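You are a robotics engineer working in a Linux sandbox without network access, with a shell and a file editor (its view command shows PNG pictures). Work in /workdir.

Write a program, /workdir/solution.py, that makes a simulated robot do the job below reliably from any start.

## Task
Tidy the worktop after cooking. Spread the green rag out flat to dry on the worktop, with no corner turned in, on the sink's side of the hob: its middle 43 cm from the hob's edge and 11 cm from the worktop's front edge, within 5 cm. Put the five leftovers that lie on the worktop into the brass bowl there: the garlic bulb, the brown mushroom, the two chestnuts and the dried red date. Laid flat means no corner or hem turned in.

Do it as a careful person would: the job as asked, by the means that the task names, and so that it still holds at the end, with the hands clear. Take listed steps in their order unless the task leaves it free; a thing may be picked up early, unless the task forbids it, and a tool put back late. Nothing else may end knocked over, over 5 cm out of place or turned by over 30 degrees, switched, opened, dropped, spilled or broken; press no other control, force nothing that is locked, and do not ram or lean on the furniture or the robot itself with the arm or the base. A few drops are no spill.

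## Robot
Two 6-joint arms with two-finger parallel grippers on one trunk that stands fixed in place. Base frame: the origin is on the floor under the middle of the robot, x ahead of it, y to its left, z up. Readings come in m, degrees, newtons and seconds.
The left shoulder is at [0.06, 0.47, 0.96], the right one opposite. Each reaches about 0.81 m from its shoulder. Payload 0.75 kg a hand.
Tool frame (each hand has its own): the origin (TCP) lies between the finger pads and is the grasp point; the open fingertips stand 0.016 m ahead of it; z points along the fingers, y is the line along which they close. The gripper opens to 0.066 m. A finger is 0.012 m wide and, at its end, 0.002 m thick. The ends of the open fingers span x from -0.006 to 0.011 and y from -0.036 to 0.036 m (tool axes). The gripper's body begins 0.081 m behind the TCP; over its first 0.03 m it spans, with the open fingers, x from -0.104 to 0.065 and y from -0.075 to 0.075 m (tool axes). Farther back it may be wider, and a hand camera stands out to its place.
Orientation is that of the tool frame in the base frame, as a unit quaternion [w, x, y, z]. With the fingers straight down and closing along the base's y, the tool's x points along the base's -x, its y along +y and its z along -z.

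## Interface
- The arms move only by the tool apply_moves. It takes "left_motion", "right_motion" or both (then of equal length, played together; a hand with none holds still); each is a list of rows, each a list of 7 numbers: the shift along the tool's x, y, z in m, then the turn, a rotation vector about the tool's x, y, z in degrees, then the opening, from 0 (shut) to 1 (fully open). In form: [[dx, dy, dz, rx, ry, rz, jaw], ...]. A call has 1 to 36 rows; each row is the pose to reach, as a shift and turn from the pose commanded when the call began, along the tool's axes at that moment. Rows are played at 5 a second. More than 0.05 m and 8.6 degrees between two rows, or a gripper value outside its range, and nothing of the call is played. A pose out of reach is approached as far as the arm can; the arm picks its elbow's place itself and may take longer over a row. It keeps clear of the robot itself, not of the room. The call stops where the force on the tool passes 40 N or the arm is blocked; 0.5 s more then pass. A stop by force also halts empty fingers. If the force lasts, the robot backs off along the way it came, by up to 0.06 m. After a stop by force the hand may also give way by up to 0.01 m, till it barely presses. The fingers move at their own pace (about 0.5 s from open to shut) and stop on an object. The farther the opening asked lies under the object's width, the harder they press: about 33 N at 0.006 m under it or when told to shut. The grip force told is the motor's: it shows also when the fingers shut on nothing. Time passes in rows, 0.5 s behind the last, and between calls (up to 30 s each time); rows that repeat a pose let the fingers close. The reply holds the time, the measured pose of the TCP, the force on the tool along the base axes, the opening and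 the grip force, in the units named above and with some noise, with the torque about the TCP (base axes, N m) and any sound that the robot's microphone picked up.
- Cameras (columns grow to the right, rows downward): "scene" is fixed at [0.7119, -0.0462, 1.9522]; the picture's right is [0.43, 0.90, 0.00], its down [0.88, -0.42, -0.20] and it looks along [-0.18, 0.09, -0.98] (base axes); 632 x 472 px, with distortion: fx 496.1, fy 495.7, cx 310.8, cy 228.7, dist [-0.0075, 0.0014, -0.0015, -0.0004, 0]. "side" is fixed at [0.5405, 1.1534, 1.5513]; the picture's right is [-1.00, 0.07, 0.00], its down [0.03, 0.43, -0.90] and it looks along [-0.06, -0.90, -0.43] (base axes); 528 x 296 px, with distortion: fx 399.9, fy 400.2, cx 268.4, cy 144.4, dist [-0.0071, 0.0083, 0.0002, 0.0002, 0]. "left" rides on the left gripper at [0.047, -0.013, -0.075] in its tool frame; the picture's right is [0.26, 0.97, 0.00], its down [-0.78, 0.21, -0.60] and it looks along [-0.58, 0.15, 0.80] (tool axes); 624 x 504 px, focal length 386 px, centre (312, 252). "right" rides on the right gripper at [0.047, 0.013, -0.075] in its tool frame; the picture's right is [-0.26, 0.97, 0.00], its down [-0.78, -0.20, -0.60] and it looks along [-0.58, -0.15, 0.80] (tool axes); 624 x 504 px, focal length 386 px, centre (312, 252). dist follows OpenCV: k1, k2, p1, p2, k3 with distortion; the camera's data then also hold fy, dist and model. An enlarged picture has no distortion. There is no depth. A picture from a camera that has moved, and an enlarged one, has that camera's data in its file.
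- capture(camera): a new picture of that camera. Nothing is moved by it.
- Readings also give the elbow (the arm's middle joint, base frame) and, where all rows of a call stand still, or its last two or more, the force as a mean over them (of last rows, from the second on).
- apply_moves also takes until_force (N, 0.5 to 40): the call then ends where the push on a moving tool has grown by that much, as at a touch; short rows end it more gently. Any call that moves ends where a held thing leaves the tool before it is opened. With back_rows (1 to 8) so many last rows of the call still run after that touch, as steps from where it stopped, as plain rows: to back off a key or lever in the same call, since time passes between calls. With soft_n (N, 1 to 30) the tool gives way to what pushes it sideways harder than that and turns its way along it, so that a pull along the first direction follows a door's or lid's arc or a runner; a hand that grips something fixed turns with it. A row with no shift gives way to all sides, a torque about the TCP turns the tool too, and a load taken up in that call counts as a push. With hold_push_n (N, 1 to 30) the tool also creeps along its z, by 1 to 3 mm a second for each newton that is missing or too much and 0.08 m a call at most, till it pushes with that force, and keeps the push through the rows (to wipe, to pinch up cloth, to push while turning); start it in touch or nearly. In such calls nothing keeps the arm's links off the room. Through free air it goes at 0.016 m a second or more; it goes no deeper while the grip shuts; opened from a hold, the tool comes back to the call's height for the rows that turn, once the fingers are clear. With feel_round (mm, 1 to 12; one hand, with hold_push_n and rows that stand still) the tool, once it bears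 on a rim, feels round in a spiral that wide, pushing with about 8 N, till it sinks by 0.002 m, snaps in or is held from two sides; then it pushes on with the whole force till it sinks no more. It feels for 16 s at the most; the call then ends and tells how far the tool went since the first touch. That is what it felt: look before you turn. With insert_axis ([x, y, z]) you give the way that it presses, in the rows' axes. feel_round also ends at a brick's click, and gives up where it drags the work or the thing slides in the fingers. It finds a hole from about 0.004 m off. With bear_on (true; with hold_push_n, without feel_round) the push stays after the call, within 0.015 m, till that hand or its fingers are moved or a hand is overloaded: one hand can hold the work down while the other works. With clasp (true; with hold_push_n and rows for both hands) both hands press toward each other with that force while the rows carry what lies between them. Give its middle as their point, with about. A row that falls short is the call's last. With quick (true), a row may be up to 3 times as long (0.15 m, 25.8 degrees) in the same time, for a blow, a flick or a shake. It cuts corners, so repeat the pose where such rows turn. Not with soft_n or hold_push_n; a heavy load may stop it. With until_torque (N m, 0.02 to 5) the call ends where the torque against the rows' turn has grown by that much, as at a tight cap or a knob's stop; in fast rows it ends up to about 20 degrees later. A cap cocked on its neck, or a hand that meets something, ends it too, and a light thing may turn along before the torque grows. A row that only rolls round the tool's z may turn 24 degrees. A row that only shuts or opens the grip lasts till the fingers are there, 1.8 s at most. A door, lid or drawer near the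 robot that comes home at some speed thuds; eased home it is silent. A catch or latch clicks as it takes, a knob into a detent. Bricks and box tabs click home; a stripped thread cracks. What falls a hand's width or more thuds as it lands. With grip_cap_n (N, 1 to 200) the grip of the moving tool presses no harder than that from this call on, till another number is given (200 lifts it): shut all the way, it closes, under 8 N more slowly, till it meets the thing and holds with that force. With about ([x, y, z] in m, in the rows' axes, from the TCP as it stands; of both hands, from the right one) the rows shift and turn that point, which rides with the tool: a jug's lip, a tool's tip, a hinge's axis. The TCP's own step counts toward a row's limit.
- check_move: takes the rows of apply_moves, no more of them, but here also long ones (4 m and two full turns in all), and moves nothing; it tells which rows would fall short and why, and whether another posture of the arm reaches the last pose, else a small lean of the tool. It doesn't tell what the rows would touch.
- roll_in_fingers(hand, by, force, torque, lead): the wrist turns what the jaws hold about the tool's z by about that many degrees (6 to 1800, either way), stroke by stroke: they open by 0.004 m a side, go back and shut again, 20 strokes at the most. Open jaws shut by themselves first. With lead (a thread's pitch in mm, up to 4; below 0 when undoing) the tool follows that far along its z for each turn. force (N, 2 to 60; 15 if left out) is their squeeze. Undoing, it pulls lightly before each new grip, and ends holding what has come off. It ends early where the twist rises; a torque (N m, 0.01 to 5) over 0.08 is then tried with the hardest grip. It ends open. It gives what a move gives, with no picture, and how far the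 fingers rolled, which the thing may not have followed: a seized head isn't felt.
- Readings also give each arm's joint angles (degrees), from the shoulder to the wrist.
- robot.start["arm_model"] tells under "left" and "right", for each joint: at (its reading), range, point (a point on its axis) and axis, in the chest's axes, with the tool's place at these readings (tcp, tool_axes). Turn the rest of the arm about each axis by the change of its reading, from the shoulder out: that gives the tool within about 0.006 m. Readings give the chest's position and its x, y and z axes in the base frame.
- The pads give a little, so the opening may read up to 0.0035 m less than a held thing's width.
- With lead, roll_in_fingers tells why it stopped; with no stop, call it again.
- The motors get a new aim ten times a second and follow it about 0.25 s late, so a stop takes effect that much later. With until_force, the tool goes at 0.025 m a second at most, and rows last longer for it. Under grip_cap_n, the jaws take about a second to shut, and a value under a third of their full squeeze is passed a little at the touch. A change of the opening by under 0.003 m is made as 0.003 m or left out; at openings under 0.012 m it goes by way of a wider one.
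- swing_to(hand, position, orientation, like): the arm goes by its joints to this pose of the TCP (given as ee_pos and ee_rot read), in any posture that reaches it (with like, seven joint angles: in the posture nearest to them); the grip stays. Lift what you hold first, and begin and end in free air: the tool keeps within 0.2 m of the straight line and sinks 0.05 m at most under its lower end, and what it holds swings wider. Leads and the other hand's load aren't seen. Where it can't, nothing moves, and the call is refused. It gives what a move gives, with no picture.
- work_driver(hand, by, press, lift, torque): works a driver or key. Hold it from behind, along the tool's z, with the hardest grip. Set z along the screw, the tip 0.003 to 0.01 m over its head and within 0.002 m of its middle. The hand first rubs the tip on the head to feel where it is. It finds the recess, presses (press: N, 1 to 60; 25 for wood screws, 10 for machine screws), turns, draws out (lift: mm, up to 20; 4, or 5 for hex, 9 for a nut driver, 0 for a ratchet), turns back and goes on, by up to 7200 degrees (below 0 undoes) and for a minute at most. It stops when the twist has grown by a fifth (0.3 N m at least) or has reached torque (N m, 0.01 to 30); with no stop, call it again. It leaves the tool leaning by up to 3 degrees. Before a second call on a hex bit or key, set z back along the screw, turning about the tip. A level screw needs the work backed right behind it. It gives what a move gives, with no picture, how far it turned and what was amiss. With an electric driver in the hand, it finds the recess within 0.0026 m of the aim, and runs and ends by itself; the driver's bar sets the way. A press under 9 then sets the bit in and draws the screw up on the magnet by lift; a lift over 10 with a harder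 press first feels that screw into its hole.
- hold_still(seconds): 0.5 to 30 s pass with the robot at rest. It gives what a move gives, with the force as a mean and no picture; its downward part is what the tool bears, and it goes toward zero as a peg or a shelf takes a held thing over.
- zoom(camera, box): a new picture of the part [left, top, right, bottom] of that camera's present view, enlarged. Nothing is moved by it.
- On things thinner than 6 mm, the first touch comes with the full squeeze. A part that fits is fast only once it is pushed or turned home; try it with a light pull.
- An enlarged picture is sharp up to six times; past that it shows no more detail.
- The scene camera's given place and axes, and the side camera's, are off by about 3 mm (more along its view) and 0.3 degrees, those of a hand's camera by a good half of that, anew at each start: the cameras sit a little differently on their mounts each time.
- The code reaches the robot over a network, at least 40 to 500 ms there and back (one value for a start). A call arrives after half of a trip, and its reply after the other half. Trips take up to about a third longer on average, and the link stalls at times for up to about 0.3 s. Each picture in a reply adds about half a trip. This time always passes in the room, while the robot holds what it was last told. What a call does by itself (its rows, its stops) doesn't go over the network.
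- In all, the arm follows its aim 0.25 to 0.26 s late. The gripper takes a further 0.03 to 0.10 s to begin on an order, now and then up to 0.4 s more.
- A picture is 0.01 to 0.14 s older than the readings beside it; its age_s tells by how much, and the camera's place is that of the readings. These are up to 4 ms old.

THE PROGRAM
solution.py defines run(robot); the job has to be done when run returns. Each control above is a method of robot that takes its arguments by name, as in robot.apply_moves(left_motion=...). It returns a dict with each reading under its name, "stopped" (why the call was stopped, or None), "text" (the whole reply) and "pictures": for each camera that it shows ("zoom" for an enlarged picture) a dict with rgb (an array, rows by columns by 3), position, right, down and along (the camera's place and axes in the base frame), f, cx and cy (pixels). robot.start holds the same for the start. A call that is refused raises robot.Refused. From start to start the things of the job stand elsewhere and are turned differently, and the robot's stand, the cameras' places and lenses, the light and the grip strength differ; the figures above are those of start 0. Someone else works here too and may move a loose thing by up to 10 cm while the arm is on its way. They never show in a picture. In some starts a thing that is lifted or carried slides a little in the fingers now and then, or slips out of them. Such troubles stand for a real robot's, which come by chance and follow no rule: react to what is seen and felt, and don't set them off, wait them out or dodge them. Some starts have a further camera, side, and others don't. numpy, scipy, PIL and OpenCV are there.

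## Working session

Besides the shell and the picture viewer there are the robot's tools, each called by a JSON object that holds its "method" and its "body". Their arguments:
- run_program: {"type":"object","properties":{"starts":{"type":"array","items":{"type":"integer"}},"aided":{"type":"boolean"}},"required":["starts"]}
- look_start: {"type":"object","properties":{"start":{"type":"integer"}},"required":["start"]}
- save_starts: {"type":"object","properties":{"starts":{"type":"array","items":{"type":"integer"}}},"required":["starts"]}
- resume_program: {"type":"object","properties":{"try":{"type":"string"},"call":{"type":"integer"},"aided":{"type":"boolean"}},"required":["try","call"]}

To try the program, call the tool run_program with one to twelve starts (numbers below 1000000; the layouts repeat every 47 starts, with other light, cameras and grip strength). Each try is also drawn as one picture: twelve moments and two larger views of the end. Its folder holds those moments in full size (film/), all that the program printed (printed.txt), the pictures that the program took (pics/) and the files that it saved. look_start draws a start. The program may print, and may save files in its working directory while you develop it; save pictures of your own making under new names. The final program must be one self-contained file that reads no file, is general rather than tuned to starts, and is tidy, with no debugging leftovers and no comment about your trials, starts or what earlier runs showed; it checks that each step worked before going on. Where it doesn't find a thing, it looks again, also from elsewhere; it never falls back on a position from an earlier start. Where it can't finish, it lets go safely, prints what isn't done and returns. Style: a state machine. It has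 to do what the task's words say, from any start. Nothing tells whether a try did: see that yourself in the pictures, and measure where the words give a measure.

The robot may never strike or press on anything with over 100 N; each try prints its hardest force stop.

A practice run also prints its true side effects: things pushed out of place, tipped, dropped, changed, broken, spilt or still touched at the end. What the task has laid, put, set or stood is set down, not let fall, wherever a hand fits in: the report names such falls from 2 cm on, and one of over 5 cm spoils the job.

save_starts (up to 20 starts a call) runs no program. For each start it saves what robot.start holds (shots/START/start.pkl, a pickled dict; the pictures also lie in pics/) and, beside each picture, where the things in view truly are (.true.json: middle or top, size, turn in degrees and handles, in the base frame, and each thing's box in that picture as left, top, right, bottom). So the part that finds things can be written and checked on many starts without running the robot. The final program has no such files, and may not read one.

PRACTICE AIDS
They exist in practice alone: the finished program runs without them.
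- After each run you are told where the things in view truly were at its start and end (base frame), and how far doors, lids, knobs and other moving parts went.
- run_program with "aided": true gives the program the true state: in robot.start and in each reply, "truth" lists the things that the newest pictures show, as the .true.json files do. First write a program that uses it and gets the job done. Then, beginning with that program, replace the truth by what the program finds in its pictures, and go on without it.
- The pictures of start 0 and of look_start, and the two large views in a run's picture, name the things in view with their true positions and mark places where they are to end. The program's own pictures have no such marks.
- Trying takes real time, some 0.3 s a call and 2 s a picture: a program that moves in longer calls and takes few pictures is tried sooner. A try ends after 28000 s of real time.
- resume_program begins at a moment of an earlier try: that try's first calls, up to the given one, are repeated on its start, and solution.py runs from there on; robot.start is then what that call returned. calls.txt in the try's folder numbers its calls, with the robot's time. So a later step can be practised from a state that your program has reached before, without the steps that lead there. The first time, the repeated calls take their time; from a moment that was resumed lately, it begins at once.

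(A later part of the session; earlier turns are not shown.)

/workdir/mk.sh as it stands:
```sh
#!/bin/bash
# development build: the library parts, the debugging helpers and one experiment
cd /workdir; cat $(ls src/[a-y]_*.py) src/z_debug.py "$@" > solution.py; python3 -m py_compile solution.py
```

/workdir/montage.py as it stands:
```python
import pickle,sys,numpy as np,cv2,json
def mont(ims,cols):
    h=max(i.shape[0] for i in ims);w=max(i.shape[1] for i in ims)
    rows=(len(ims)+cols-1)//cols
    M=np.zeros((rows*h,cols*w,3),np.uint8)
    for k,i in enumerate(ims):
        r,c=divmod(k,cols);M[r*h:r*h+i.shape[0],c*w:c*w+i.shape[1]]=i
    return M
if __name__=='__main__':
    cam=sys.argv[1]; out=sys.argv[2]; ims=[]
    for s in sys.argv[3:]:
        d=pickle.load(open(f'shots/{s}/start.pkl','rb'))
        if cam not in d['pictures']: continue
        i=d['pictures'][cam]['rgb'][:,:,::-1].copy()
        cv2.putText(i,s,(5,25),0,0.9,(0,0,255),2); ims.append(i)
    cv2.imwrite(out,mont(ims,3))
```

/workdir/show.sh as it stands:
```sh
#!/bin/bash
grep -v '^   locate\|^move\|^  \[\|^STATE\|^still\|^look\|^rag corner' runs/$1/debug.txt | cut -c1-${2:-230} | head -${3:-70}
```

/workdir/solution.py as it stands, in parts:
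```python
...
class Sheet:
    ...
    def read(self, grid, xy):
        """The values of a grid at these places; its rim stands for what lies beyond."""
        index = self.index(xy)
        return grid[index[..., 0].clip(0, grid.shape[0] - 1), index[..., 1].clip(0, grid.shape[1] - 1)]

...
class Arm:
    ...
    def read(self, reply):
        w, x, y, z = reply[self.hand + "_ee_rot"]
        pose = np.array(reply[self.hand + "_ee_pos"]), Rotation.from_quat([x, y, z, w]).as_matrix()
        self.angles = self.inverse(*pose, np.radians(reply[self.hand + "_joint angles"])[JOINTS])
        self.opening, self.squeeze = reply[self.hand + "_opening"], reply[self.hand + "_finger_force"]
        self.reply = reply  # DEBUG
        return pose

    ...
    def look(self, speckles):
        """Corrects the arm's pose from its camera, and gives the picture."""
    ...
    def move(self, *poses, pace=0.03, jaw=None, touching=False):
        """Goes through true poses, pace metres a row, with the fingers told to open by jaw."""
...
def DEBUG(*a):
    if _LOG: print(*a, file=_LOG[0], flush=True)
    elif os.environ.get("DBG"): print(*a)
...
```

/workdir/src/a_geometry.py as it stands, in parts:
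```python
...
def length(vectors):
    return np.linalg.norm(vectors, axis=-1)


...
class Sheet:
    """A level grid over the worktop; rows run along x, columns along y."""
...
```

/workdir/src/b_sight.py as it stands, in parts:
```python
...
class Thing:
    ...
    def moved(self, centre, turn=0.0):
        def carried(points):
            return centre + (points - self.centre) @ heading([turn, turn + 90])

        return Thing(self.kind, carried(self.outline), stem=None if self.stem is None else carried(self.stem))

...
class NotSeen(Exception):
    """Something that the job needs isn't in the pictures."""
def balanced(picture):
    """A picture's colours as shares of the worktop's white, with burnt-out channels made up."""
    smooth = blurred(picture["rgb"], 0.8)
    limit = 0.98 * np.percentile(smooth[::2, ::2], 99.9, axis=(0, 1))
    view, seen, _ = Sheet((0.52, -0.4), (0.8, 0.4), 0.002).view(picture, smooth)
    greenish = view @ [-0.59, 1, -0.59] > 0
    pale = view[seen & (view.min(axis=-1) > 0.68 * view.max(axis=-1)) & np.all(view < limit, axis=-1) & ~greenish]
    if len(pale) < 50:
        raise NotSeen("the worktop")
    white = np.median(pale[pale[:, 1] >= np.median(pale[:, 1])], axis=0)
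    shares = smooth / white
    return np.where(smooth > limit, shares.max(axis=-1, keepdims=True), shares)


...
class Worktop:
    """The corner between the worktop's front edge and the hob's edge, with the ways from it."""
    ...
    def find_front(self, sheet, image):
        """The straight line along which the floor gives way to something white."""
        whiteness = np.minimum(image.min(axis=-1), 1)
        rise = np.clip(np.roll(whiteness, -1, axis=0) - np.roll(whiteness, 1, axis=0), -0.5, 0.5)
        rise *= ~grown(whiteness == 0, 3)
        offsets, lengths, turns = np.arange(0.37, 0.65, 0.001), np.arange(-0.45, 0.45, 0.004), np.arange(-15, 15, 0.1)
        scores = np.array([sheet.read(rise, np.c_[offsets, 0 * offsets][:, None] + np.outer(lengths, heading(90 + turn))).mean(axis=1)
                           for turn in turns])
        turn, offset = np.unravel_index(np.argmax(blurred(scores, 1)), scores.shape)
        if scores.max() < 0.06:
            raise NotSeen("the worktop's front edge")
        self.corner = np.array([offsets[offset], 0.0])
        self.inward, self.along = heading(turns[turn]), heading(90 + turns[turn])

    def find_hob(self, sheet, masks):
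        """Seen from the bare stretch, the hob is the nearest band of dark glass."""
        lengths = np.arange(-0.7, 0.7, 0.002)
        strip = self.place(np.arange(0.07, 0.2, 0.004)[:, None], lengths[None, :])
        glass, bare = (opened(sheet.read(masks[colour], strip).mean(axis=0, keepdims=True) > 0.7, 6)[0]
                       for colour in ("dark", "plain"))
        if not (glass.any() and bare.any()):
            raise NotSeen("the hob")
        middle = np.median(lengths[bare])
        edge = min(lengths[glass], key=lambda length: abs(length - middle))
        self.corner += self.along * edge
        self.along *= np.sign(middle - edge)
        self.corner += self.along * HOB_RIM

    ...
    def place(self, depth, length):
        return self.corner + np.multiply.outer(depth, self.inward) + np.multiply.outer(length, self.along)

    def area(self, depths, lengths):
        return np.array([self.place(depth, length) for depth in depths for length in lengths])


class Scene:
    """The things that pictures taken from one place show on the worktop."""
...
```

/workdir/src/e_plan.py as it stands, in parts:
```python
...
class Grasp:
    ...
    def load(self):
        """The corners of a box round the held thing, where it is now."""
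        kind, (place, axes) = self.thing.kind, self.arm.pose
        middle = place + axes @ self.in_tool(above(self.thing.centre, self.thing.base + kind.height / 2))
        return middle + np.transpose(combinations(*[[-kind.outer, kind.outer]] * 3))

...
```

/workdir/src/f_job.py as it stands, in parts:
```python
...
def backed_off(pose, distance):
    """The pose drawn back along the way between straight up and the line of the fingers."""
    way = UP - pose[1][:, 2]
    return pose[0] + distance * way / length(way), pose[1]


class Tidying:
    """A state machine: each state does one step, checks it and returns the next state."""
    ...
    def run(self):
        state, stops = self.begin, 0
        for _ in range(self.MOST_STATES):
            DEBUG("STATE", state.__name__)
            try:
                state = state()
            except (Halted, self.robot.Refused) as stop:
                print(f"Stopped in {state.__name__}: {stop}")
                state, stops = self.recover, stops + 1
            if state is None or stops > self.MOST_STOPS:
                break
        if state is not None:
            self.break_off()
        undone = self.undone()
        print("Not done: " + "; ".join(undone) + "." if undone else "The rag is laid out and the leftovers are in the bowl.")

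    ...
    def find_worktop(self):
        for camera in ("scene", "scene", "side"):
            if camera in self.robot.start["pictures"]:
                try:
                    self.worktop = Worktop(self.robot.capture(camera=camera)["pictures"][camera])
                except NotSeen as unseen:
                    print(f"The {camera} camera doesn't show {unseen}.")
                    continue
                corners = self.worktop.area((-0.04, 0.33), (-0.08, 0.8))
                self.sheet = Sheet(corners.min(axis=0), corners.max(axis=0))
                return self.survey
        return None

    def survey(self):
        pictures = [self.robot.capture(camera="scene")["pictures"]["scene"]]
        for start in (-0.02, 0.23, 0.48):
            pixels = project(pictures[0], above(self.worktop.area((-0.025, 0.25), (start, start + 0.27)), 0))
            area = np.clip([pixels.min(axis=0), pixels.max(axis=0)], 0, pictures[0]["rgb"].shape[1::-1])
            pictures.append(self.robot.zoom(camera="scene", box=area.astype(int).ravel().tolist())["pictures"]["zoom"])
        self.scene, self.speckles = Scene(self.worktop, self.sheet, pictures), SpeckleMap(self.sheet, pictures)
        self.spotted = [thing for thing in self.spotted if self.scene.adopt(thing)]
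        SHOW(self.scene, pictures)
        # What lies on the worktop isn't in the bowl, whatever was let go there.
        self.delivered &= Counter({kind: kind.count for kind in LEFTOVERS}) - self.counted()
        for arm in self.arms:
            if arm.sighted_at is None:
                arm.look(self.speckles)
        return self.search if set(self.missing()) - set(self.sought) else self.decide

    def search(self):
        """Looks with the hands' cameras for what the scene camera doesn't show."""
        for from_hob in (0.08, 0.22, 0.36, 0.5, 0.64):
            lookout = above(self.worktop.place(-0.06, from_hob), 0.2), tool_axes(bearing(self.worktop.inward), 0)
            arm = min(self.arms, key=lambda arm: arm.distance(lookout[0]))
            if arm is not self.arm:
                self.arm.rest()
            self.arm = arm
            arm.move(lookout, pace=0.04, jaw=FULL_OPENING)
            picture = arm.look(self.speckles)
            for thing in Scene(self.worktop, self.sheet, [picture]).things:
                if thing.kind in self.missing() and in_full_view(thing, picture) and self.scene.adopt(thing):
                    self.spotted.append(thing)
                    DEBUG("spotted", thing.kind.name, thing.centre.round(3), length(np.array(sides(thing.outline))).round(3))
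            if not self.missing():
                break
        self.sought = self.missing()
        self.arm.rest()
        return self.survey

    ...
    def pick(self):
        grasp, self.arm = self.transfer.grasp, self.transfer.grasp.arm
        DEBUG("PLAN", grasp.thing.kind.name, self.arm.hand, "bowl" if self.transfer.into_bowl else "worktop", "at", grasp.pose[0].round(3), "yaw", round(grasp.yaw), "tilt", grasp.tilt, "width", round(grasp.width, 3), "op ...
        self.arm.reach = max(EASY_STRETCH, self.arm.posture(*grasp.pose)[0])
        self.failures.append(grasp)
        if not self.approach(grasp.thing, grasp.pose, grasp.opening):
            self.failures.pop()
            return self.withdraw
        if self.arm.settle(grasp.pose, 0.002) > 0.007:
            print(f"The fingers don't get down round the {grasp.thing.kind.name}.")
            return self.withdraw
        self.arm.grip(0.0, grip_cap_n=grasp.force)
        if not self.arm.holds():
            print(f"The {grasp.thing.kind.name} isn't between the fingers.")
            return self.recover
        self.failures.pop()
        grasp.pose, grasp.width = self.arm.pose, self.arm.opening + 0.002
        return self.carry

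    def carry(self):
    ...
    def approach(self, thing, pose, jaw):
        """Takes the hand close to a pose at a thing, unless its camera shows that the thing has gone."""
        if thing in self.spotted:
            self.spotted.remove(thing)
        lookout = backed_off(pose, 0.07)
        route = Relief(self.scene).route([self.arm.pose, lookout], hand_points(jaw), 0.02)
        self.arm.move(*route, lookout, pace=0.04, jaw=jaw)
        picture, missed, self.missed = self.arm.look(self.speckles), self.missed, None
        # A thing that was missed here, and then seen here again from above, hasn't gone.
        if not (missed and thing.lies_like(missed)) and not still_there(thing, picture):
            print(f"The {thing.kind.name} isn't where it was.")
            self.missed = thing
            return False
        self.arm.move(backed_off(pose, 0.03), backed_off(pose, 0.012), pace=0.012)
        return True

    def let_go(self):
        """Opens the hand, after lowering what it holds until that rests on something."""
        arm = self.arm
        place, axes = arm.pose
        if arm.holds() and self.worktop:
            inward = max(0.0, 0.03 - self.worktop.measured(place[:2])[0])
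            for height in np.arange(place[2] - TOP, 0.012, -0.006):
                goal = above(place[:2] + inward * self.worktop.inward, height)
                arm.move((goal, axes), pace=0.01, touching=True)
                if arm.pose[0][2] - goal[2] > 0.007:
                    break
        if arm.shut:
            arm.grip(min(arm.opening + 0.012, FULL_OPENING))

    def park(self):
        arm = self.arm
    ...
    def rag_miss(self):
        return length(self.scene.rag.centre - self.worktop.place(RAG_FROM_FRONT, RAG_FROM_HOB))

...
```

```bash
cd /workdir && cat t_moved.py; ls runs | awk -F_ '{print $1}' | sort | uniq -c | tr '\n' ' '; timeout 300 python3 t_moved.py 0 2>&1 | cut -c1-200 | head -70
```

```text
import re,glob,sys,ast,numpy as np
for f in sorted(sum([glob.glob(f'runs/{p}*/debug.txt') for p in sys.argv[1:]],[])):
    prev=None;plan=None;n=0;steps=[]
    for l in open(f):
        if l.startswith('PLAN'): plan=l.split()[1];steps=[];n+=1
        if l.startswith('grip'): steps.append(l.split()[-2])
        m=re.match(r'SURVEY \d+ .* bowl (\[.*?\]|None) (\[.*\]) in:',l)
        if m:
            now=ast.literal_eval(m[2])
            if prev is not None:
                for t in now:
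                    if all(p[0]!=t[0] or np.hypot(p[1]-t[1],p[2]-t[2])>.02 for p in prev) and not (t[0]==plan and len(steps)==2 and float(steps[0])>.004):
                        was=[p[1:] for p in prev if p[0]==t[0]]
                        print(f[5:-10],'step',n,plan,steps,t,'was',was,'d',round(min(np.hypot(t[1]-.06,t[2]-s) for s in(.47,-.47)),3))
            prev=now
      1 004       1 005       8 006       1 007       4 008      12 009      10 010       1 011       9 012      12 013       2 014       4 015       1 016      12 017       3 018       2 019       3 020      10 021       1 022       1 023       1 024       1 025       4 026       1 027       3 028       1 029      10 030       1 034       1 035       1 036 009_start15 step 2 slide [] ('garlic', 0.625, -0.287) was [(0.79, -0.375)] d 0.594
009_start31 step 0 None [] ('garlic', 0.575, -0.228) was [] d 0.569
012_start160 step 3 date ['0.0', '0.012'] ('date', 0.514, -0.194) was [(0.487, -0.273)] d 0.531
012_start172 step 3 date ['0.0', '0.012'] ('date', 0.543, -0.323) was [(0.479, -0.277)] d 0.505
013_start235 step 1 mushroom ['0.0', '0.012'] ('mushroom', 0.631, -0.022) was [(0.568, 0.041)] d 0.726
017_start308 step 1 mushroom ['0.0', '0.012'] ('mushroom', 0.615, -0.023) was [(0.618, 0.076)] d 0.713
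017_start318 step 1 mushroom ['0.0', '0.0121'] ('mushroom', 0.646, 0.013) was [(0.57, 0.008)] d 0.743
030_start338 step 3 date ['0.0', '0.012'] ('date', 0.553, -0.272) was [(0.49, -0.325)] d 0.531
030_start343 step 3 date ['0.0196', '0.0331'] ('mushroom', 0.593, -0.334) was [(0.574, -0.265)] d 0.55
030_start350 step 3 date ['0.0', '0.0117'] ('date', 0.542, -0.256) was [(0.487, -0.22)] d 0.527
034_start5 step 2 mushroom ['0.0478', '0.0658'] ('date', 0.505, -0.254) was [(0.486, -0.277)] d 0.495
```

```bash
cd /workdir && cat lib.py; ls runs/036_start470/pics | head -30; grep -n "still there" runs/036_start470/debug.txt | head -20
```

```text
import glob
exec(''.join(open(f).read() for f in sorted(glob.glob('/workdir/src/[a-y]_*.py')))+open('/workdir/src/z_debug.py').read())
000_left.json
000_left.png
000_right.json
000_right.png
000_scene.json
000_scene.png
000_side.json
000_side.png
004_scene.json
004_scene.png
005_scene.json
005_scene.png
006_zoom.json
006_zoom.png
007_zoom.json
007_zoom.png
008_zoom.json
008_zoom.png
009_left.json
009_left.png
010_right.json
010_right.png
013_right.json
013_right.png
020_right.json
020_right.png
028_scene.json
028_scene.png
029_zoom.json
029_zoom.png
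26:still there mushroom 33 hidden 0 absent 0
54:still there rag 26 hidden 0 absent 0
77:still there date 60 hidden 0 absent 0
89:still there bowl 29 hidden 11 absent 0
110:still there chestnut 46 hidden 8 absent 0
122:still there bowl 40 hidden 17 absent 0
142:still there chestnut 25 hidden 0 absent 0
166:still there chestnut 60 hidden 8 absent 0
200:still there chestnut 60 hidden 17 absent 0
212:still there bowl 41 hidden 18 absent 0
232:still there mushroom 60 hidden 0 absent 0
244:still there bowl 29 hidden 18 absent 0
264:still there garlic 60 hidden 0 absent 9
279:still there bowl 44 hidden 26 absent 0
```

```bash
cd /workdir && python3 -c "
import cv2,json
print(cv2.imread('runs/036_start470/film/01_22s.png').shape, cv2.imread('runs/036_start470/pics/005_scene.png').shape)
print(json.load(open('runs/036_start470/pics/005_scene.json')))
"; cat t_see.py | head -40
```

```text
(400, 640, 3) (472, 632, 3)
{'position': [0.5787, -0.0778, 1.971], 'right': [0.9484, 0.3171, 0.0], 'down': [0.3146, -0.9409, -0.1253], 'along': [-0.0397, 0.1189, -0.9921], 'f': 469.1, 'cx': 310.8, 'cy': 228.7, 'fy': 468.6, 'dist': [-0.0075, 0.0014, -0.0015, -0.0004, 0], 'model': 'radial', 'age_s': 0.03}
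from lib import *
import montage,time,json,sys
from t_reg2 import load
def draw0(sc,pics,tag):
    im=np.clip(mosaic(sc.sheet,pics)*200,0,255).astype(np.uint8)[:,:,::-1].copy()
    im[~sc.bare]=im[~sc.bare]*.7+np.array([60,0,0])
    def poly(o,c,h):
        o=o+(o-sc.eye[:2])*h/(sc.eye[2]-TOP-h)
        cv2.polylines(im,[sc.sheet.index(o)[:,::-1].astype(np.int32)],True,c,1)
    for t in [sc.bowl,sc.rag]+sc.loose+getattr(sc,'gathered',[]):
        if t is not None:
            poly(t.outline,{'date':(255,255,0),'chestnut':(0,255,255),'mushroom':(255,0,0),'garlic':(0,0,255)}.get(t.kind.name,(0,255,0)),t.base+t.kind.waist)
            if t.stem is not None: poly(circle(t.stem,.006),(0,0,255),STEM_TOP)
    poly(sc.worktop.area((0,.3),(0,.7))[[0,1,3,2]],(255,0,255),0)
    im=im[::-1,::-1].copy();cv2.putText(im,str(tag),(5,25),0,0.9,(0,0,255),2);return im
def see(pics):
    W=Worktop(pics[0]);a=W.area((-.04,.33),(-.07,.8));sheet=Sheet(a.min(0),a.max(0));return Scene(W,sheet,pics)
def compare(sc,T,tag):
    off=np.array([t for t in T if t['name']=='worktop'][0]['top'][:2])-[0.64,-0.1]
    tr=lambda n:[np.array(t['centre'][:2]) for t in T if n in t['name']]
    bias=sc.rag.centre-tr('rag')[0];o=f"{tag} bias {(bias*1000).round()} corner {((sc.worktop.corner-bias-off-[.47,-.34])*1000).round()} ang {np.degrees(sc.worktop.inward[1]):.1f} "
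    worst=0
    for t in [sc.bowl]+sc.loose:
        d=[t.centre-bias-c for c in tr(t.kind.name.replace('date','juj').replace('bowl','brass'))];d=min(d,key=np.linalg.norm) if d else np.zeros(2)+.099
        worst=max(worst,np.linalg.norm(d))
        o+=f" {t.kind.name[:4]} {(d*1000).round().astype(int)} {np.round(cv2.minAreaRect(np.float32(t.outline*1000))[1]).astype(int)}"
    bad=len(sc.loose)!=5 or worst>.007 or np.abs(sc.worktop.corner-bias-off-[.473,-.342]).max()>.008 or abs(np.degrees(sc.worktop.inward[1]))>1.1 or np.abs(bias).max()>.013
    if bad or len(sys.argv)<12: print(o+('' if len(sc.loose)==5 else '  MISSING'))
if __name__=='__main__':
    ims=[]
    if sys.argv[1]=='z':
        for s in (2,5,8,14,18,26,34,42):
            L,sheet,pic,Z,H=load(f'006_start{s}');t=time.time();sc=see([pic]+Z);compare(sc,L[0][2]['truth'],s);ims.append(draw(sc,[pic]+Z,s))
        print(time.time()-t)
    else:
        for s in sys.argv[1:]:
            d=pickle.load(open(f'shots/{s}/start.pkl','rb'));T=json.load(open(glob.glob(f'shots/{s}/pics/*scene.true.json')[0]))['things'];pics=[d['pictures']['scene']]
            try: sc=see(pics);compare(sc,T,s);ims.append(draw(sc,pics,s))
            except Exception as e: print(s,repr(e))
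    cv2.imwrite('v/a.png',montage.mont(ims[:8],2))
```

View /workdir/runs/036_start470/film/01_22s.png

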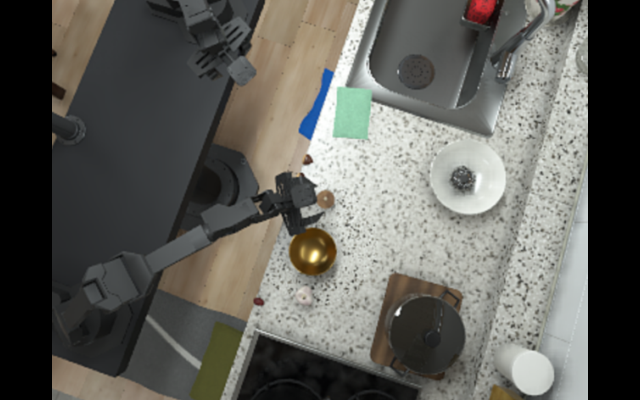

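```bash
cd /workdir && cat > t_bowlmoved.py <<'E'
from lib import *
import json,sys,time
def pic(path):
    p={k:(np.array(v) if isinstance(v,list) and k!='dist' else v) for k,v in json.load(open(path[:-3]+'json')).items()}
    p['rgb']=cv2.imread(path)[:,:,::-1].copy();return p
n=seen=0;ds=[];t0=time.time()
for run in sorted(sum([glob.glob(f'runs/{p}*') for p in sys.argv[1:]],[])):
    ps=sorted(glob.glob(run+'/pics/*_scene.png'))
    if len(ps)<2: continue
    p=pic(ps[1]);W=Worktop(p);a=W.area((-.04,.33),(-.08,.8));sheet=Sheet(a.min(0),a.max(0));ref=Scene(W,sheet,[p]).bowl.centre
    row=[]
    for f in sorted(glob.glob(run+'/film/*.png')):
        im=cv2.imread(f)[:,:,::-1];h,w=p['rgb'].shape[:2];ww=round(400*w/h);x=(640-ww)//2
        q=dict(p,rgb=cv2.resize(im[:,x:x+ww],(w,h),interpolation=cv2.INTER_CUBIC))
        b=Scene(W,sheet,[q]).bowl;n+=1
        row.append('-' if b is None else str(round(1000*length(b.centre-ref))))
    print(run[5:],' '.join(row),flush=True)
print((time.time()-t0)/n)
E
timeout 560 python3 t_bowlmoved.py 036 030 029 017 2>&1 | cut -c1-150 | head -40
```

```text
017_start296 3 1 3 3 3 6 1 3 7 6 1 3
017_start298 1 1 2 1 1 - 1 1 1 1 1 1
017_start299 0 0 0 0 0 0 0 0 2 1 0 0
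017_start300 0 0 0 0 0 2 0 0 1 2 0 1
017_start303 0 0 0 0 0 2 0 0 2 1 0 0
017_start307 0 0 0 0 0 0 3 0 0 0 1 1
017_start308 4 4 4 4 4 4 4 4 4 4 7 4
017_start316 0 0 0 0 0 - 0 3 0 2 1 0
017_start318 0 0 0 0 0 0 - 0 0 0 3 3
017_start322 0 0 0 0 0 3 2 4 1 2 1 0
017_start324 0 0 0 0 3 0 0 0 0 0 0 0
017_start325 0 0 0 3 0 2 0 2 2 0 3 0
029_start307 0 0 0 0 3 1 0 0 0 0 0 0
030_start308 4 4 3 3 4 - 4 4 4 4 2 3
030_start338 0 3 0 0 0 1 0 1 0 0 0 4
030_start343 0 2 1 1 0 0 2 0 0 0 0 0
030_start347 0 0 0 0 0 0 2 0 2 1 1 0
030_start350 1 0 1 0 0 0 2 1 1 2 1 1
030_start359 0 0 0 0 0 0 0 0 0 0 0 0
030_start365 0 0 0 0 0 2 2 0 1 0 0 0
030_start369 4 4 4 4 4 4 7 7 7 4 8 1
030_start371 0 0 0 0 0 0 3 0 0 0 0 0
030_start372 0 0 0 0 - 0 - 0 0 - 4 4
036_start470 0 64 65 65 65 65 62 65 65 62 65 65
0.2939712612165345
```

```bash
cd /workdir && cp -r src src_bak1 && python3 - <<'E'
p='src/f_job.py';s=open(p).read()
def rep(a,b):
    global s
    assert s.count(a)==1,a
    s=s.replace(a,b)
rep("""            except (Halted, self.robot.Refused) as stop:
                print(f"Stopped in {state.__name__}: {stop}")""","""            except (Halted, NotSeen, self.robot.Refused) as stop:
                print(f"Stopped in {state.__name__}: {stop}")""")
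rep("""                except NotSeen as unseen:
                    print(f"The {camera} camera doesn't show {unseen}.")""","""                except NotSeen as unseen:
                    print(f"With the {camera} camera: {unseen}")""")
rep("""        grasp.pose, grasp.width = self.arm.pose, self.arm.opening + 0.002
        return self.carry
""","""        grasp.pose, grasp.width = self.arm.pose, self.arm.opening + 0.002
        return self.recover if self.bowl_moved() else self.carry
""")
rep("""        picture = arm.look(self.speckles)
        if transfer.into_bowl and not still_there""","""        picture = arm.look(self.speckles)
        if self.bowl_moved():
            return self.recover
        if transfer.into_bowl and not still_there""")
rep('''        """Takes the hand close to a pose at a thing, unless its camera shows that the thing has gone."""''',
    '''        """Takes the hand close to a pose at a thing, unless that thing or the bowl has been moved."""''')
rep("""            self.missed = thing
            return False
        self.arm.move(backed_off(pose, 0.03), backed_off(pose, 0.012), pace=0.012)
        return True
""","""            self.missed = thing
            return False
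        if self.bowl_moved():
            return False
        self.arm.move(backed_off(pose, 0.03), backed_off(pose, 0.012), pace=0.012)
        return True

    def bowl_moved(self):
        \"\"\"Whether the scene camera, looking past the arm, shows the bowl at another place; notes that place.\"\"\"
        bowl = Scene(self.worktop, self.sheet, [self.capture("scene")]).bowl
        DEBUG("bowl off", bowl and (1000 * length(bowl.centre - self.scene.bowl.centre)).round(1))
        if bowl is None or length(bowl.centre - self.scene.bowl.centre) < 0.018:
            return False
        print("The bowl has been moved.")
        self.scene.bowl = bowl
        return True

    def capture(self, camera):
        return self.robot.capture(camera=camera)["pictures"][camera]
""")
rep("""Worktop(self.robot.capture(camera=camera)["pictures"][camera])""","""Worktop(self.capture(camera))""")
rep("""[self.robot.capture(camera="scene")["pictures"]["scene"]]""","""[self.capture("scene")]""")
open(p,'w').write(s)
p='src/b_sight.py';s=open(p).read()
rep('raise NotSeen("the worktop")','''raise NotSeen("the worktop isn't in view")''')
rep('''raise NotSeen("the worktop's front edge")''','''raise NotSeen("the worktop's front edge isn't in view")''')
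rep('raise NotSeen("the hob")','''raise NotSeen("the hob isn't in view")''')
open(p,'w').write(s)
E
./mk.sh && grep -n "capture" solution.py | head; sed -i "s/|^rag corner'/|^rag corner\\\\|^bowl off'/" show.sh; cat show.sh
```

```text
682:        picture = self.robot.capture(camera=self.hand)["pictures"][self.hand]
1177:                    self.worktop = Worktop(self.capture(camera))
1187:        pictures = [self.capture("scene")]
1337:        bowl = Scene(self.worktop, self.sheet, [self.capture("scene")]).bowl
1345:    def capture(self, camera):
1346:        return self.robot.capture(camera=camera)["pictures"][camera]
1436:            if n == "capture" and k["camera"] == "scene" and "truth" in r:
#!/bin/bash
grep -v '^   locate\|^move\|^  \[\|^STATE\|^still\|^look\|^rag corner\|^bowl off' runs/$1/debug.txt | cut -c1-${2:-230} | head -${3:-70}
```

{"method": "run_program", "body": {"starts": [470]}}

```text
start 470: the program ran to its end; ended at 280 s after 136 calls; force stops 0; side effects: none; picture: runs/037_start470/film.png
truly, at the start (base frame, m): green rag middle [0.56, 0.299, 0.881], its own corners [[0.495, 0.359, 0.881], [0.528, 0.216, 0.881], [0.625, 0.24, 0.881], [0.591, 0.381, 0.881]], 100% lying open; worktop top [0.64, -0.1, 0.88], turned -90.0 degrees; dried jujube middle [0.485, -0.275, 0.888], turned -90.0 degrees; brass bowl middle [0.515, -0.114, 0.908], turned -90.0 degrees; garlic bulb middle [0.597, -0.22, 0.898], turned -6.0 degrees; shiitake mushroom middle [0.566, 0.041, 0.897], turned -33.0 degrees; chestnut middle [0.485, 0.075, 0.89], turned -90.0 degrees; chestnut middle [0.485, 0.13, 0.89], turned -90.0 degrees
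truly, at the end (base frame, m): green rag middle [0.582, 0.091, 0.881], its own corners [[0.534, 0.166, 0.881], [0.53, 0.019, 0.881], [0.629, 0.016, 0.881], [0.632, 0.163, 0.881]], 100% lying open; worktop top [0.64, -0.1, 0.88], turned -90.0 degrees; dried jujube middle [0.513, -0.097, 0.892], turned -51.0 degrees; brass bowl middle [0.516, -0.111, 0.908], turned -87.0 degrees; garlic bulb middle [0.508, -0.132, 0.92], turned -6.0 degrees; shiitake mushroom middle [0.533, -0.098, 0.915], turned -27.0 degrees; chestnut middle [0.489, -0.115, 0.898], turned -70.0 degrees; chestnut middle [0.519, -0.126, 0.894], turned -86.0 degrees
truly, parts that move: top kitchen drawer slides from 0 (shut) to 400 (open) mm: 0 at the start, 0 to 0 on the way, 0 at the end; tap lever turns from 0 (shut) to 55 (open) degrees: 0 at the start, 0 to 0 on the way, 0 at the end
The rag is laid out and the leftovers are in the bowl.
```

```bash
cd /workdir && cat > exp/bowlbelief.py <<'E'

_decide, _moved = Tidying.decide, Tidying.bowl_moved
_S = dict(n=0, skip=0)
def decide(self):
    if self.rag_miss() < 0.02 and _S["n"] < 3 and self.scene.loose:
        b = self.scene.bowl
        self.scene.bowl = b.moved(b.centre + [0.03, -0.05])
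        _S["skip"] = _S["n"]; _S["n"] += 1
        DEBUG("FAKE bowl", _S)
    return _decide(self)
def bowl_moved(self):
    if _S["skip"]:
        _S["skip"] -= 1
        return False
    r = _moved(self); DEBUG("MOVED?", r); return r
Tidying.decide, Tidying.bowl_moved = decide, bowl_moved
E
./mk.sh exp/bowlbelief.py
```

```text
(no output)
```

{"method": "run_program", "body": {"starts": [471], "aided": true}}

```text
start 471: the program ran to its end; ended at 355 s after 199 calls; force stops 0; side effects: none; picture: runs/038_start471/film.png
truly, at the start (base frame, m): green rag middle [0.56, 0.299, 0.881], its own corners [[0.495, 0.359, 0.881], [0.528, 0.216, 0.881], [0.625, 0.24, 0.881], [0.591, 0.381, 0.881]], 100% lying open; worktop top [0.64, -0.1, 0.88], turned -90.0 degrees; dried jujube middle [0.485, -0.275, 0.888], turned -90.0 degrees; brass bowl middle [0.515, -0.114, 0.908], turned -90.0 degrees; garlic bulb middle [0.572, -0.224, 0.898], turned -169.0 degrees; shiitake mushroom middle [0.538, 0.001, 0.897], turned -56.0 degrees; chestnut middle [0.485, 0.075, 0.89], turned -90.0 degrees; chestnut middle [0.485, 0.13, 0.89], turned -90.0 degrees
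truly, at the end (base frame, m): green rag middle [0.585, 0.092, 0.881], its own corners [[0.533, 0.163, 0.881], [0.538, 0.017, 0.881], [0.637, 0.021, 0.881], [0.631, 0.166, 0.881]], 100% lying open; worktop top [0.64, -0.1, 0.88], turned -90.0 degrees; dried jujube middle [0.499, -0.14, 0.9], turned 23.0 degrees; brass bowl middle [0.526, -0.126, 0.908], turned -104.0 degrees; garlic bulb middle [0.504, -0.143, 0.933], turned 143.0 degrees; shiitake mushroom middle [0.537, -0.107, 0.918], turned -19.0 degrees; chestnut middle [0.522, -0.125, 0.895], turned -111.0 degrees; chestnut middle [0.546, -0.131, 0.896], turned -137.0 degrees
truly, parts that move: top kitchen drawer slides from 0 (shut) to 400 (open) mm: 0 at the start, 0 to 0 on the way, 0 at the end; tap lever turns from 0 (shut) to 55 (open) degrees: 0 at the start, 0 to 0 on the way, 0 at the end
The date isn't where it was.
The bowl has been moved.
The bowl has been moved.
Stopped in carry: stopped in row 7 (right hand): the held thing left the tool; the commanded pose is now the measured one
The rag is laid out and the leftovers are in the bowl.
```

```bash
cd /workdir && ./show.sh 038_start471 190 90
```

```text
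TRUTH [('rag', 0.56, 0.299, 0.881, 1.0), ('jujube', 0.485, -0.275, 0.888, 0), ('bowl', 0.515, -0.114, 0.908, 0), ('bulb', 0.572, -0.224, 0.898, 10), ('mushroom', 0.538, 0.001, 0.897, 0), ('c
TRUTH [('rag', 0.56, 0.299, 0.881, 1.0), ('jujube', 0.485, -0.275, 0.888, 0), ('bowl', 0.515, -0.114, 0.908, 0), ('bulb', 0.572, -0.224, 0.898, 10), ('mushroom', 0.538, 0.001, 0.897, 0), ('c
SURVEY 0 rag (array([0.086, 0.637]), array([0.1  , 0.148], dtype=float32)) bowl [ 0.519 -0.116] [('date', 0.49, -0.276), ('mushroom', 0.543, -0.002), ('chestnut', 0.492, 0.126), ('chestnut',
PLAN mushroom left worktop at [ 0.543 -0.002  0.898] yaw -44 tilt 36 width 0.05 open 0.066 cost 2.1 17.8 release [ 0.511 -0.013  0.899] tilt 36.0
TRUTH [('rag', 0.56, 0.299, 0.881, 1.0), ('jujube', 0.485, -0.275, 0.888, 0), ('bowl', 0.515, -0.114, 0.908, 0), ('bulb', 0.572, -0.224, 0.898, 10), ('mushroom', 0.538, 0.001, 0.897, 0), ('c
MOVED? False
settle miss [1.3 0.2 1.3]
grip left 0.0 t 24.6 jaw 0.0476 7.4
TRUTH [('rag', 0.56, 0.299, 0.881, 1.0), ('jujube', 0.485, -0.275, 0.888, 0), ('bowl', 0.515, -0.114, 0.908, 0), ('bulb', 0.572, -0.224, 0.898, 10), ('mushroom', 0.54, 0.001, 0.897, 0), ('ch
MOVED? False
TRUTH [('rag', 0.56, 0.299, 0.881, 1.0), ('jujube', 0.485, -0.275, 0.888, 0), ('bowl', 0.515, -0.114, 0.908, 0), ('bulb', 0.572, -0.224, 0.898, 10), ('mushroom', 0.503, -0.011, 0.908, 0), ('
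MOVED? False
settle miss [ 0.2 -0.2  3.1]
grip left 0.0606 t 32.1 jaw 0.0605 0.0
TRUTH [('rag', 0.56, 0.299, 0.881, 1.0), ('jujube', 0.485, -0.275, 0.888, 0), ('bowl', 0.515, -0.114, 0.908, 0), ('bulb', 0.572, -0.224, 0.898, 10), ('mushroom', 0.505, -0.009, 0.897, 0), ('
SURVEY 1 rag (array([0.086, 0.637]), array([0.1  , 0.148], dtype=float32)) bowl [ 0.519 -0.116] [('date', 0.49, -0.276), ('mushroom', 0.511, -0.012), ('chestnut', 0.492, 0.126), ('chestnut',
PLAN slide left [0.568 0.264 0.902] [0.584 0.058 0.902] tilt 36.0
TRUTH [('rag', 0.56, 0.299, 0.881, 1.0), ('jujube', 0.485, -0.275, 0.888, 0), ('bowl', 0.515, -0.114, 0.908, 0), ('bulb', 0.572, -0.224, 0.898, 10), ('mushroom', 0.505, -0.009, 0.897, 0), ('
MOVED? False
press miss [ 1.4 -2.4 -3.4]
slide miss [ 2.1 -1.4 -3.4]
TRUTH [('rag', 0.585, 0.092, 0.881, 1.0), ('jujube', 0.485, -0.275, 0.888, 0), ('bowl', 0.515, -0.114, 0.908, 0), ('bulb', 0.572, -0.224, 0.898, 10), ('mushroom', 0.505, -0.009, 0.897, 0), (
SURVEY 2 rag (array([0.111, 0.431]), array([0.099, 0.146], dtype=float32)) bowl [ 0.519 -0.116] [('date', 0.489, -0.276), ('mushroom', 0.511, -0.012), ('chestnut', 0.492, 0.126), ('chestnut'
FAKE bowl {'n': 1, 'skip': 0}
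  options date [None, ('r', True, 1.5, 3.2)]
  options chestnut [None, ('r', True, 28.2, 30.7), ('l', False, 1.7, 14.5), ('r', False, 28.2, 35.2)]
  options chestnut [None, ('r', True, 3.0, 5.3)]
PLAN date right bowl at [ 0.493 -0.276  0.897] yaw 0 tilt 4 width 0.021 open 0.039 cost 1.5 3.2 release [ 0.55  -0.165  0.908] tilt 16.0
TRUTH [('rag', 0.585, 0.092, 0.881, 1.0), ('jujube', 0.561, -0.288, 0.888, 0), ('bowl', 0.515, -0.114, 0.908, 0), ('bulb', 0.572, -0.224, 0.898, 10), ('mushroom', 0.505, -0.009, 0.897, 0), (
SURVEY 3 rag (array([0.111, 0.431]), array([0.099, 0.146], dtype=float32)) bowl [ 0.519 -0.116] [('date', 0.564, -0.29), ('mushroom', 0.511, -0.012), ('chestnut', 0.491, 0.126), ('chestnut',
FAKE bowl {'n': 2, 'skip': 1}
  options date [None, ('r', True, 2.3, 4.6)]
  options chestnut [None, ('r', True, 27.6, 30.1), ('l', False, 1.6, 14.1), ('r', False, 27.6, 34.6)]
  options chestnut [None, ('r', True, 2.9, 5.2)]
PLAN date right bowl at [ 0.564 -0.286  0.896] yaw 92 tilt 0 width 0.031 open 0.054 cost 2.3 4.6 release [ 0.551 -0.165  0.914] tilt 16.0
settle miss [-1.5  0.5 -0.9]
grip right 0.0 t 92.9 jaw 0.0308 7.2
TRUTH [('rag', 0.585, 0.092, 0.881, 1.0), ('jujube', 0.56, -0.288, 0.888, 0), ('bowl', 0.515, -0.114, 0.908, 0), ('bulb', 0.572, -0.224, 0.898, 10), ('mushroom', 0.505, -0.009, 0.897, 0), ('
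MOVED? True
TRUTH [('rag', 0.585, 0.092, 0.881, 1.0), ('jujube', 0.561, -0.289, 0.903, 1), ('bowl', 0.515, -0.114, 0.908, 0), ('bulb', 0.572, -0.224, 0.898, 10), ('mushroom', 0.505, -0.009, 0.897, 0), (
MOVED? False
settle miss [-0.   1.1  0.2]
grip right 0.043800000000000006 t 100.3 jaw 0.0434 0.0
TRUTH [('rag', 0.585, 0.092, 0.881, 1.0), ('jujube', 0.56, -0.287, 0.888, 0), ('bowl', 0.515, -0.114, 0.908, 0), ('bulb', 0.572, -0.224, 0.898, 10), ('mushroom', 0.505, -0.009, 0.897, 0), ('
SURVEY 4 rag (array([0.111, 0.431]), array([0.099, 0.146], dtype=float32)) bowl [ 0.519 -0.116] [('date', 0.564, -0.289), ('mushroom', 0.511, -0.012), ('chestnut', 0.491, 0.126), ('chestnut'
FAKE bowl {'n': 3, 'skip': 2}
  options date [None, ('r', True, 4.2, 6.3)]
  options chestnut [None, ('r', True, 28.0, 30.6), ('l', False, 1.6, 14.3), ('r', False, 28.0, 35.1)]
  options chestnut [None, ('r', True, 2.9, 5.3)]
PLAN chestnut right bowl at [0.49  0.073 0.898] yaw 45 tilt 44 width 0.029 open 0.054 cost 2.9 5.3 release [ 0.551 -0.162  0.908] tilt 16.0
settle miss [-0.8 -0.8  0.2]
grip right 0.0 t 123.7 jaw 0.0286 6.5
TRUTH [('rag', 0.585, 0.092, 0.881, 1.0), ('jujube', 0.56, -0.287, 0.888, 0), ('bowl', 0.525, -0.127, 0.908, 0), ('bulb', 0.572, -0.224, 0.898, 10), ('mushroom', 0.505, -0.009, 0.897, 0), ('
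MOVED? True
TRUTH [('rag', 0.585, 0.092, 0.881, 1.0), ('jujube', 0.56, -0.287, 0.888, 0), ('bowl', 0.525, -0.127, 0.908, 0), ('bulb', 0.572, -0.224, 0.898, 10), ('mushroom', 0.505, -0.009, 0.897, 0), ('
MOVED? False
settle miss [-1.   0.4  2.4]
grip right 0.0416 t 139.2 jaw 0.0417 0.0
TRUTH [('rag', 0.585, 0.092, 0.881, 1.0), ('jujube', 0.56, -0.287, 0.888, 0), ('bowl', 0.525, -0.127, 0.908, 0), ('bulb', 0.572, -0.224, 0.898, 10), ('mushroom', 0.505, -0.009, 0.897, 0), ('
SURVEY 5 rag (array([0.111, 0.431]), array([0.099, 0.146], dtype=float32)) bowl [ 0.53 -0.13] [('date', 0.564, -0.289), ('mushroom', 0.511, -0.012), ('chestnut', 0.491, 0.126), ('chestnut', 
  options date [None, ('r', True, 4.2, 6.5)]
  options chestnut [('l', True, 1.1, 61.7), ('r', True, 27.8, 30.3), ('l', False, 1.4, 13.5), ('r', False, 27.8, 33.5)]
  options chestnut [('l', True, 2.9, 63.1), ('r', True, 5.1, 7.7), ('l', False, 3.0, 13.4), ('r', False, 6.0, 10.8)]
PLAN date right bowl at [ 0.566 -0.292  0.896] yaw -64 tilt 0 width 0.03 open 0.054 cost 4.2 6.5 release [ 0.531 -0.128  0.913] tilt 16.0
TRUTH [('rag', 0.585, 0.092, 0.881, 1.0), ('jujube', 0.56, -0.287, 0.888, 0), ('bowl', 0.525, -0.127, 0.908, 0), ('bulb', 0.572, -0.224, 0.898, 10), ('mushroom', 0.505, -0.009, 0.897, 0), ('
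MOVED? False
settle miss [-0.5  0.6 -0.1]
grip right 0.0 t 169.0 jaw 0.0288 5.8
TRUTH [('rag', 0.585, 0.092, 0.881, 1.0), ('jujube', 0.559, -0.287, 0.889, 0), ('bowl', 0.525, -0.127, 0.908, 0), ('bulb', 0.572, -0.224, 0.898, 10), ('mushroom', 0.505, -0.009, 0.897, 0), (
MOVED? False
TRUTH [('rag', 0.585, 0.092, 0.881, 1.0), ('jujube', 0.524, -0.129, 0.956, 16), ('bowl', 0.525, -0.127, 0.908, 0), ('bulb', 0.572, -0.224, 0.898, 10), ('mushroom', 0.505, -0.009, 0.897, 0), 
MOVED? False
settle miss [-0.1 -0.4 -0. ]
grip right 0.041800000000000004 t 182.2 jaw 0.0412 0.0
TRUTH [('rag', 0.585, 0.092, 0.881, 1.0), ('jujube', 0.527, -0.129, 0.892, 0), ('bowl', 0.525, -0.127, 0.908, 0), ('bulb', 0.572, -0.224, 0.898, 10), ('mushroom', 0.505, -0.009, 0.897, 0), (
SURVEY 6 rag (array([0.111, 0.431]), array([0.099, 0.146], dtype=float32)) bowl [ 0.53 -0.13] [('mushroom', 0.511, -0.012), ('chestnut', 0.491, 0.126), ('chestnut', 0.493, 0.069), ('garlic',
  options chestnut [('l', True, 1.0, 61.7), ('r', True, 27.8, 30.9), ('l', False, 1.3, 13.9), ('r', False, 27.8, 34.3)]
  options chestnut [('l', True, 2.9, 63.1), ('r', True, 5.1, 8.3), ('l', False, 3.0, 13.9), ('r', False, 6.0, 11.2)]
PLAN chestnut right bowl at [0.487 0.068 0.897] yaw 27 tilt 48 width 0.032 open 0.057 cost 5.1 8.3 release [ 0.541 -0.128  0.927] tilt 24.0
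TRUTH [('rag', 0.585, 0.092, 0.881, 1.0), ('jujube', 0.527, -0.129, 0.892, 0), ('bowl', 0.525, -0.127, 0.908, 0), ('bulb', 0.572, -0.224, 0.898, 10), ('mushroom', 0.505, -0.009, 0.897, 0), (
MOVED? False
settle miss [0.5 1.8 0.5]
grip right 0.0 t 210.1 jaw 0.0305 8.8
TRUTH [('rag', 0.585, 0.092, 0.881, 1.0), ('jujube', 0.527, -0.129, 0.892, 0), ('bowl', 0.525, -0.127, 0.908, 0), ('bulb', 0.572, -0.224, 0.898, 10), ('mushroom', 0.505, -0.009, 0.897, 0), (
MOVED? False
TRUTH [('rag', 0.585, 0.092, 0.881, 1.0), ('jujube', 0.527, -0.129, 0.892, 0), ('bowl', 0.525, -0.127, 0.908, 0), ('bulb', 0.572, -0.224, 0.898, 10), ('mushroom', 0.505, -0.009, 0.897, 0), (
MOVED? False
settle miss [-0.7  0.4  2.6]
grip right 0.0435 t 221.2 jaw 0.0434 0.1
TRUTH [('rag', 0.585, 0.092, 0.881, 1.0), ('jujube', 0.523, -0.13, 0.892, 0), ('bowl', 0.525, -0.127, 0.908, 0), ('bulb', 0.572, -0.224, 0.898, 10), ('mushroom', 0.505, -0.009, 0.897, 0), ('
```

```bash
cd /workdir && ./mk.sh
```

```text
(no output)
```

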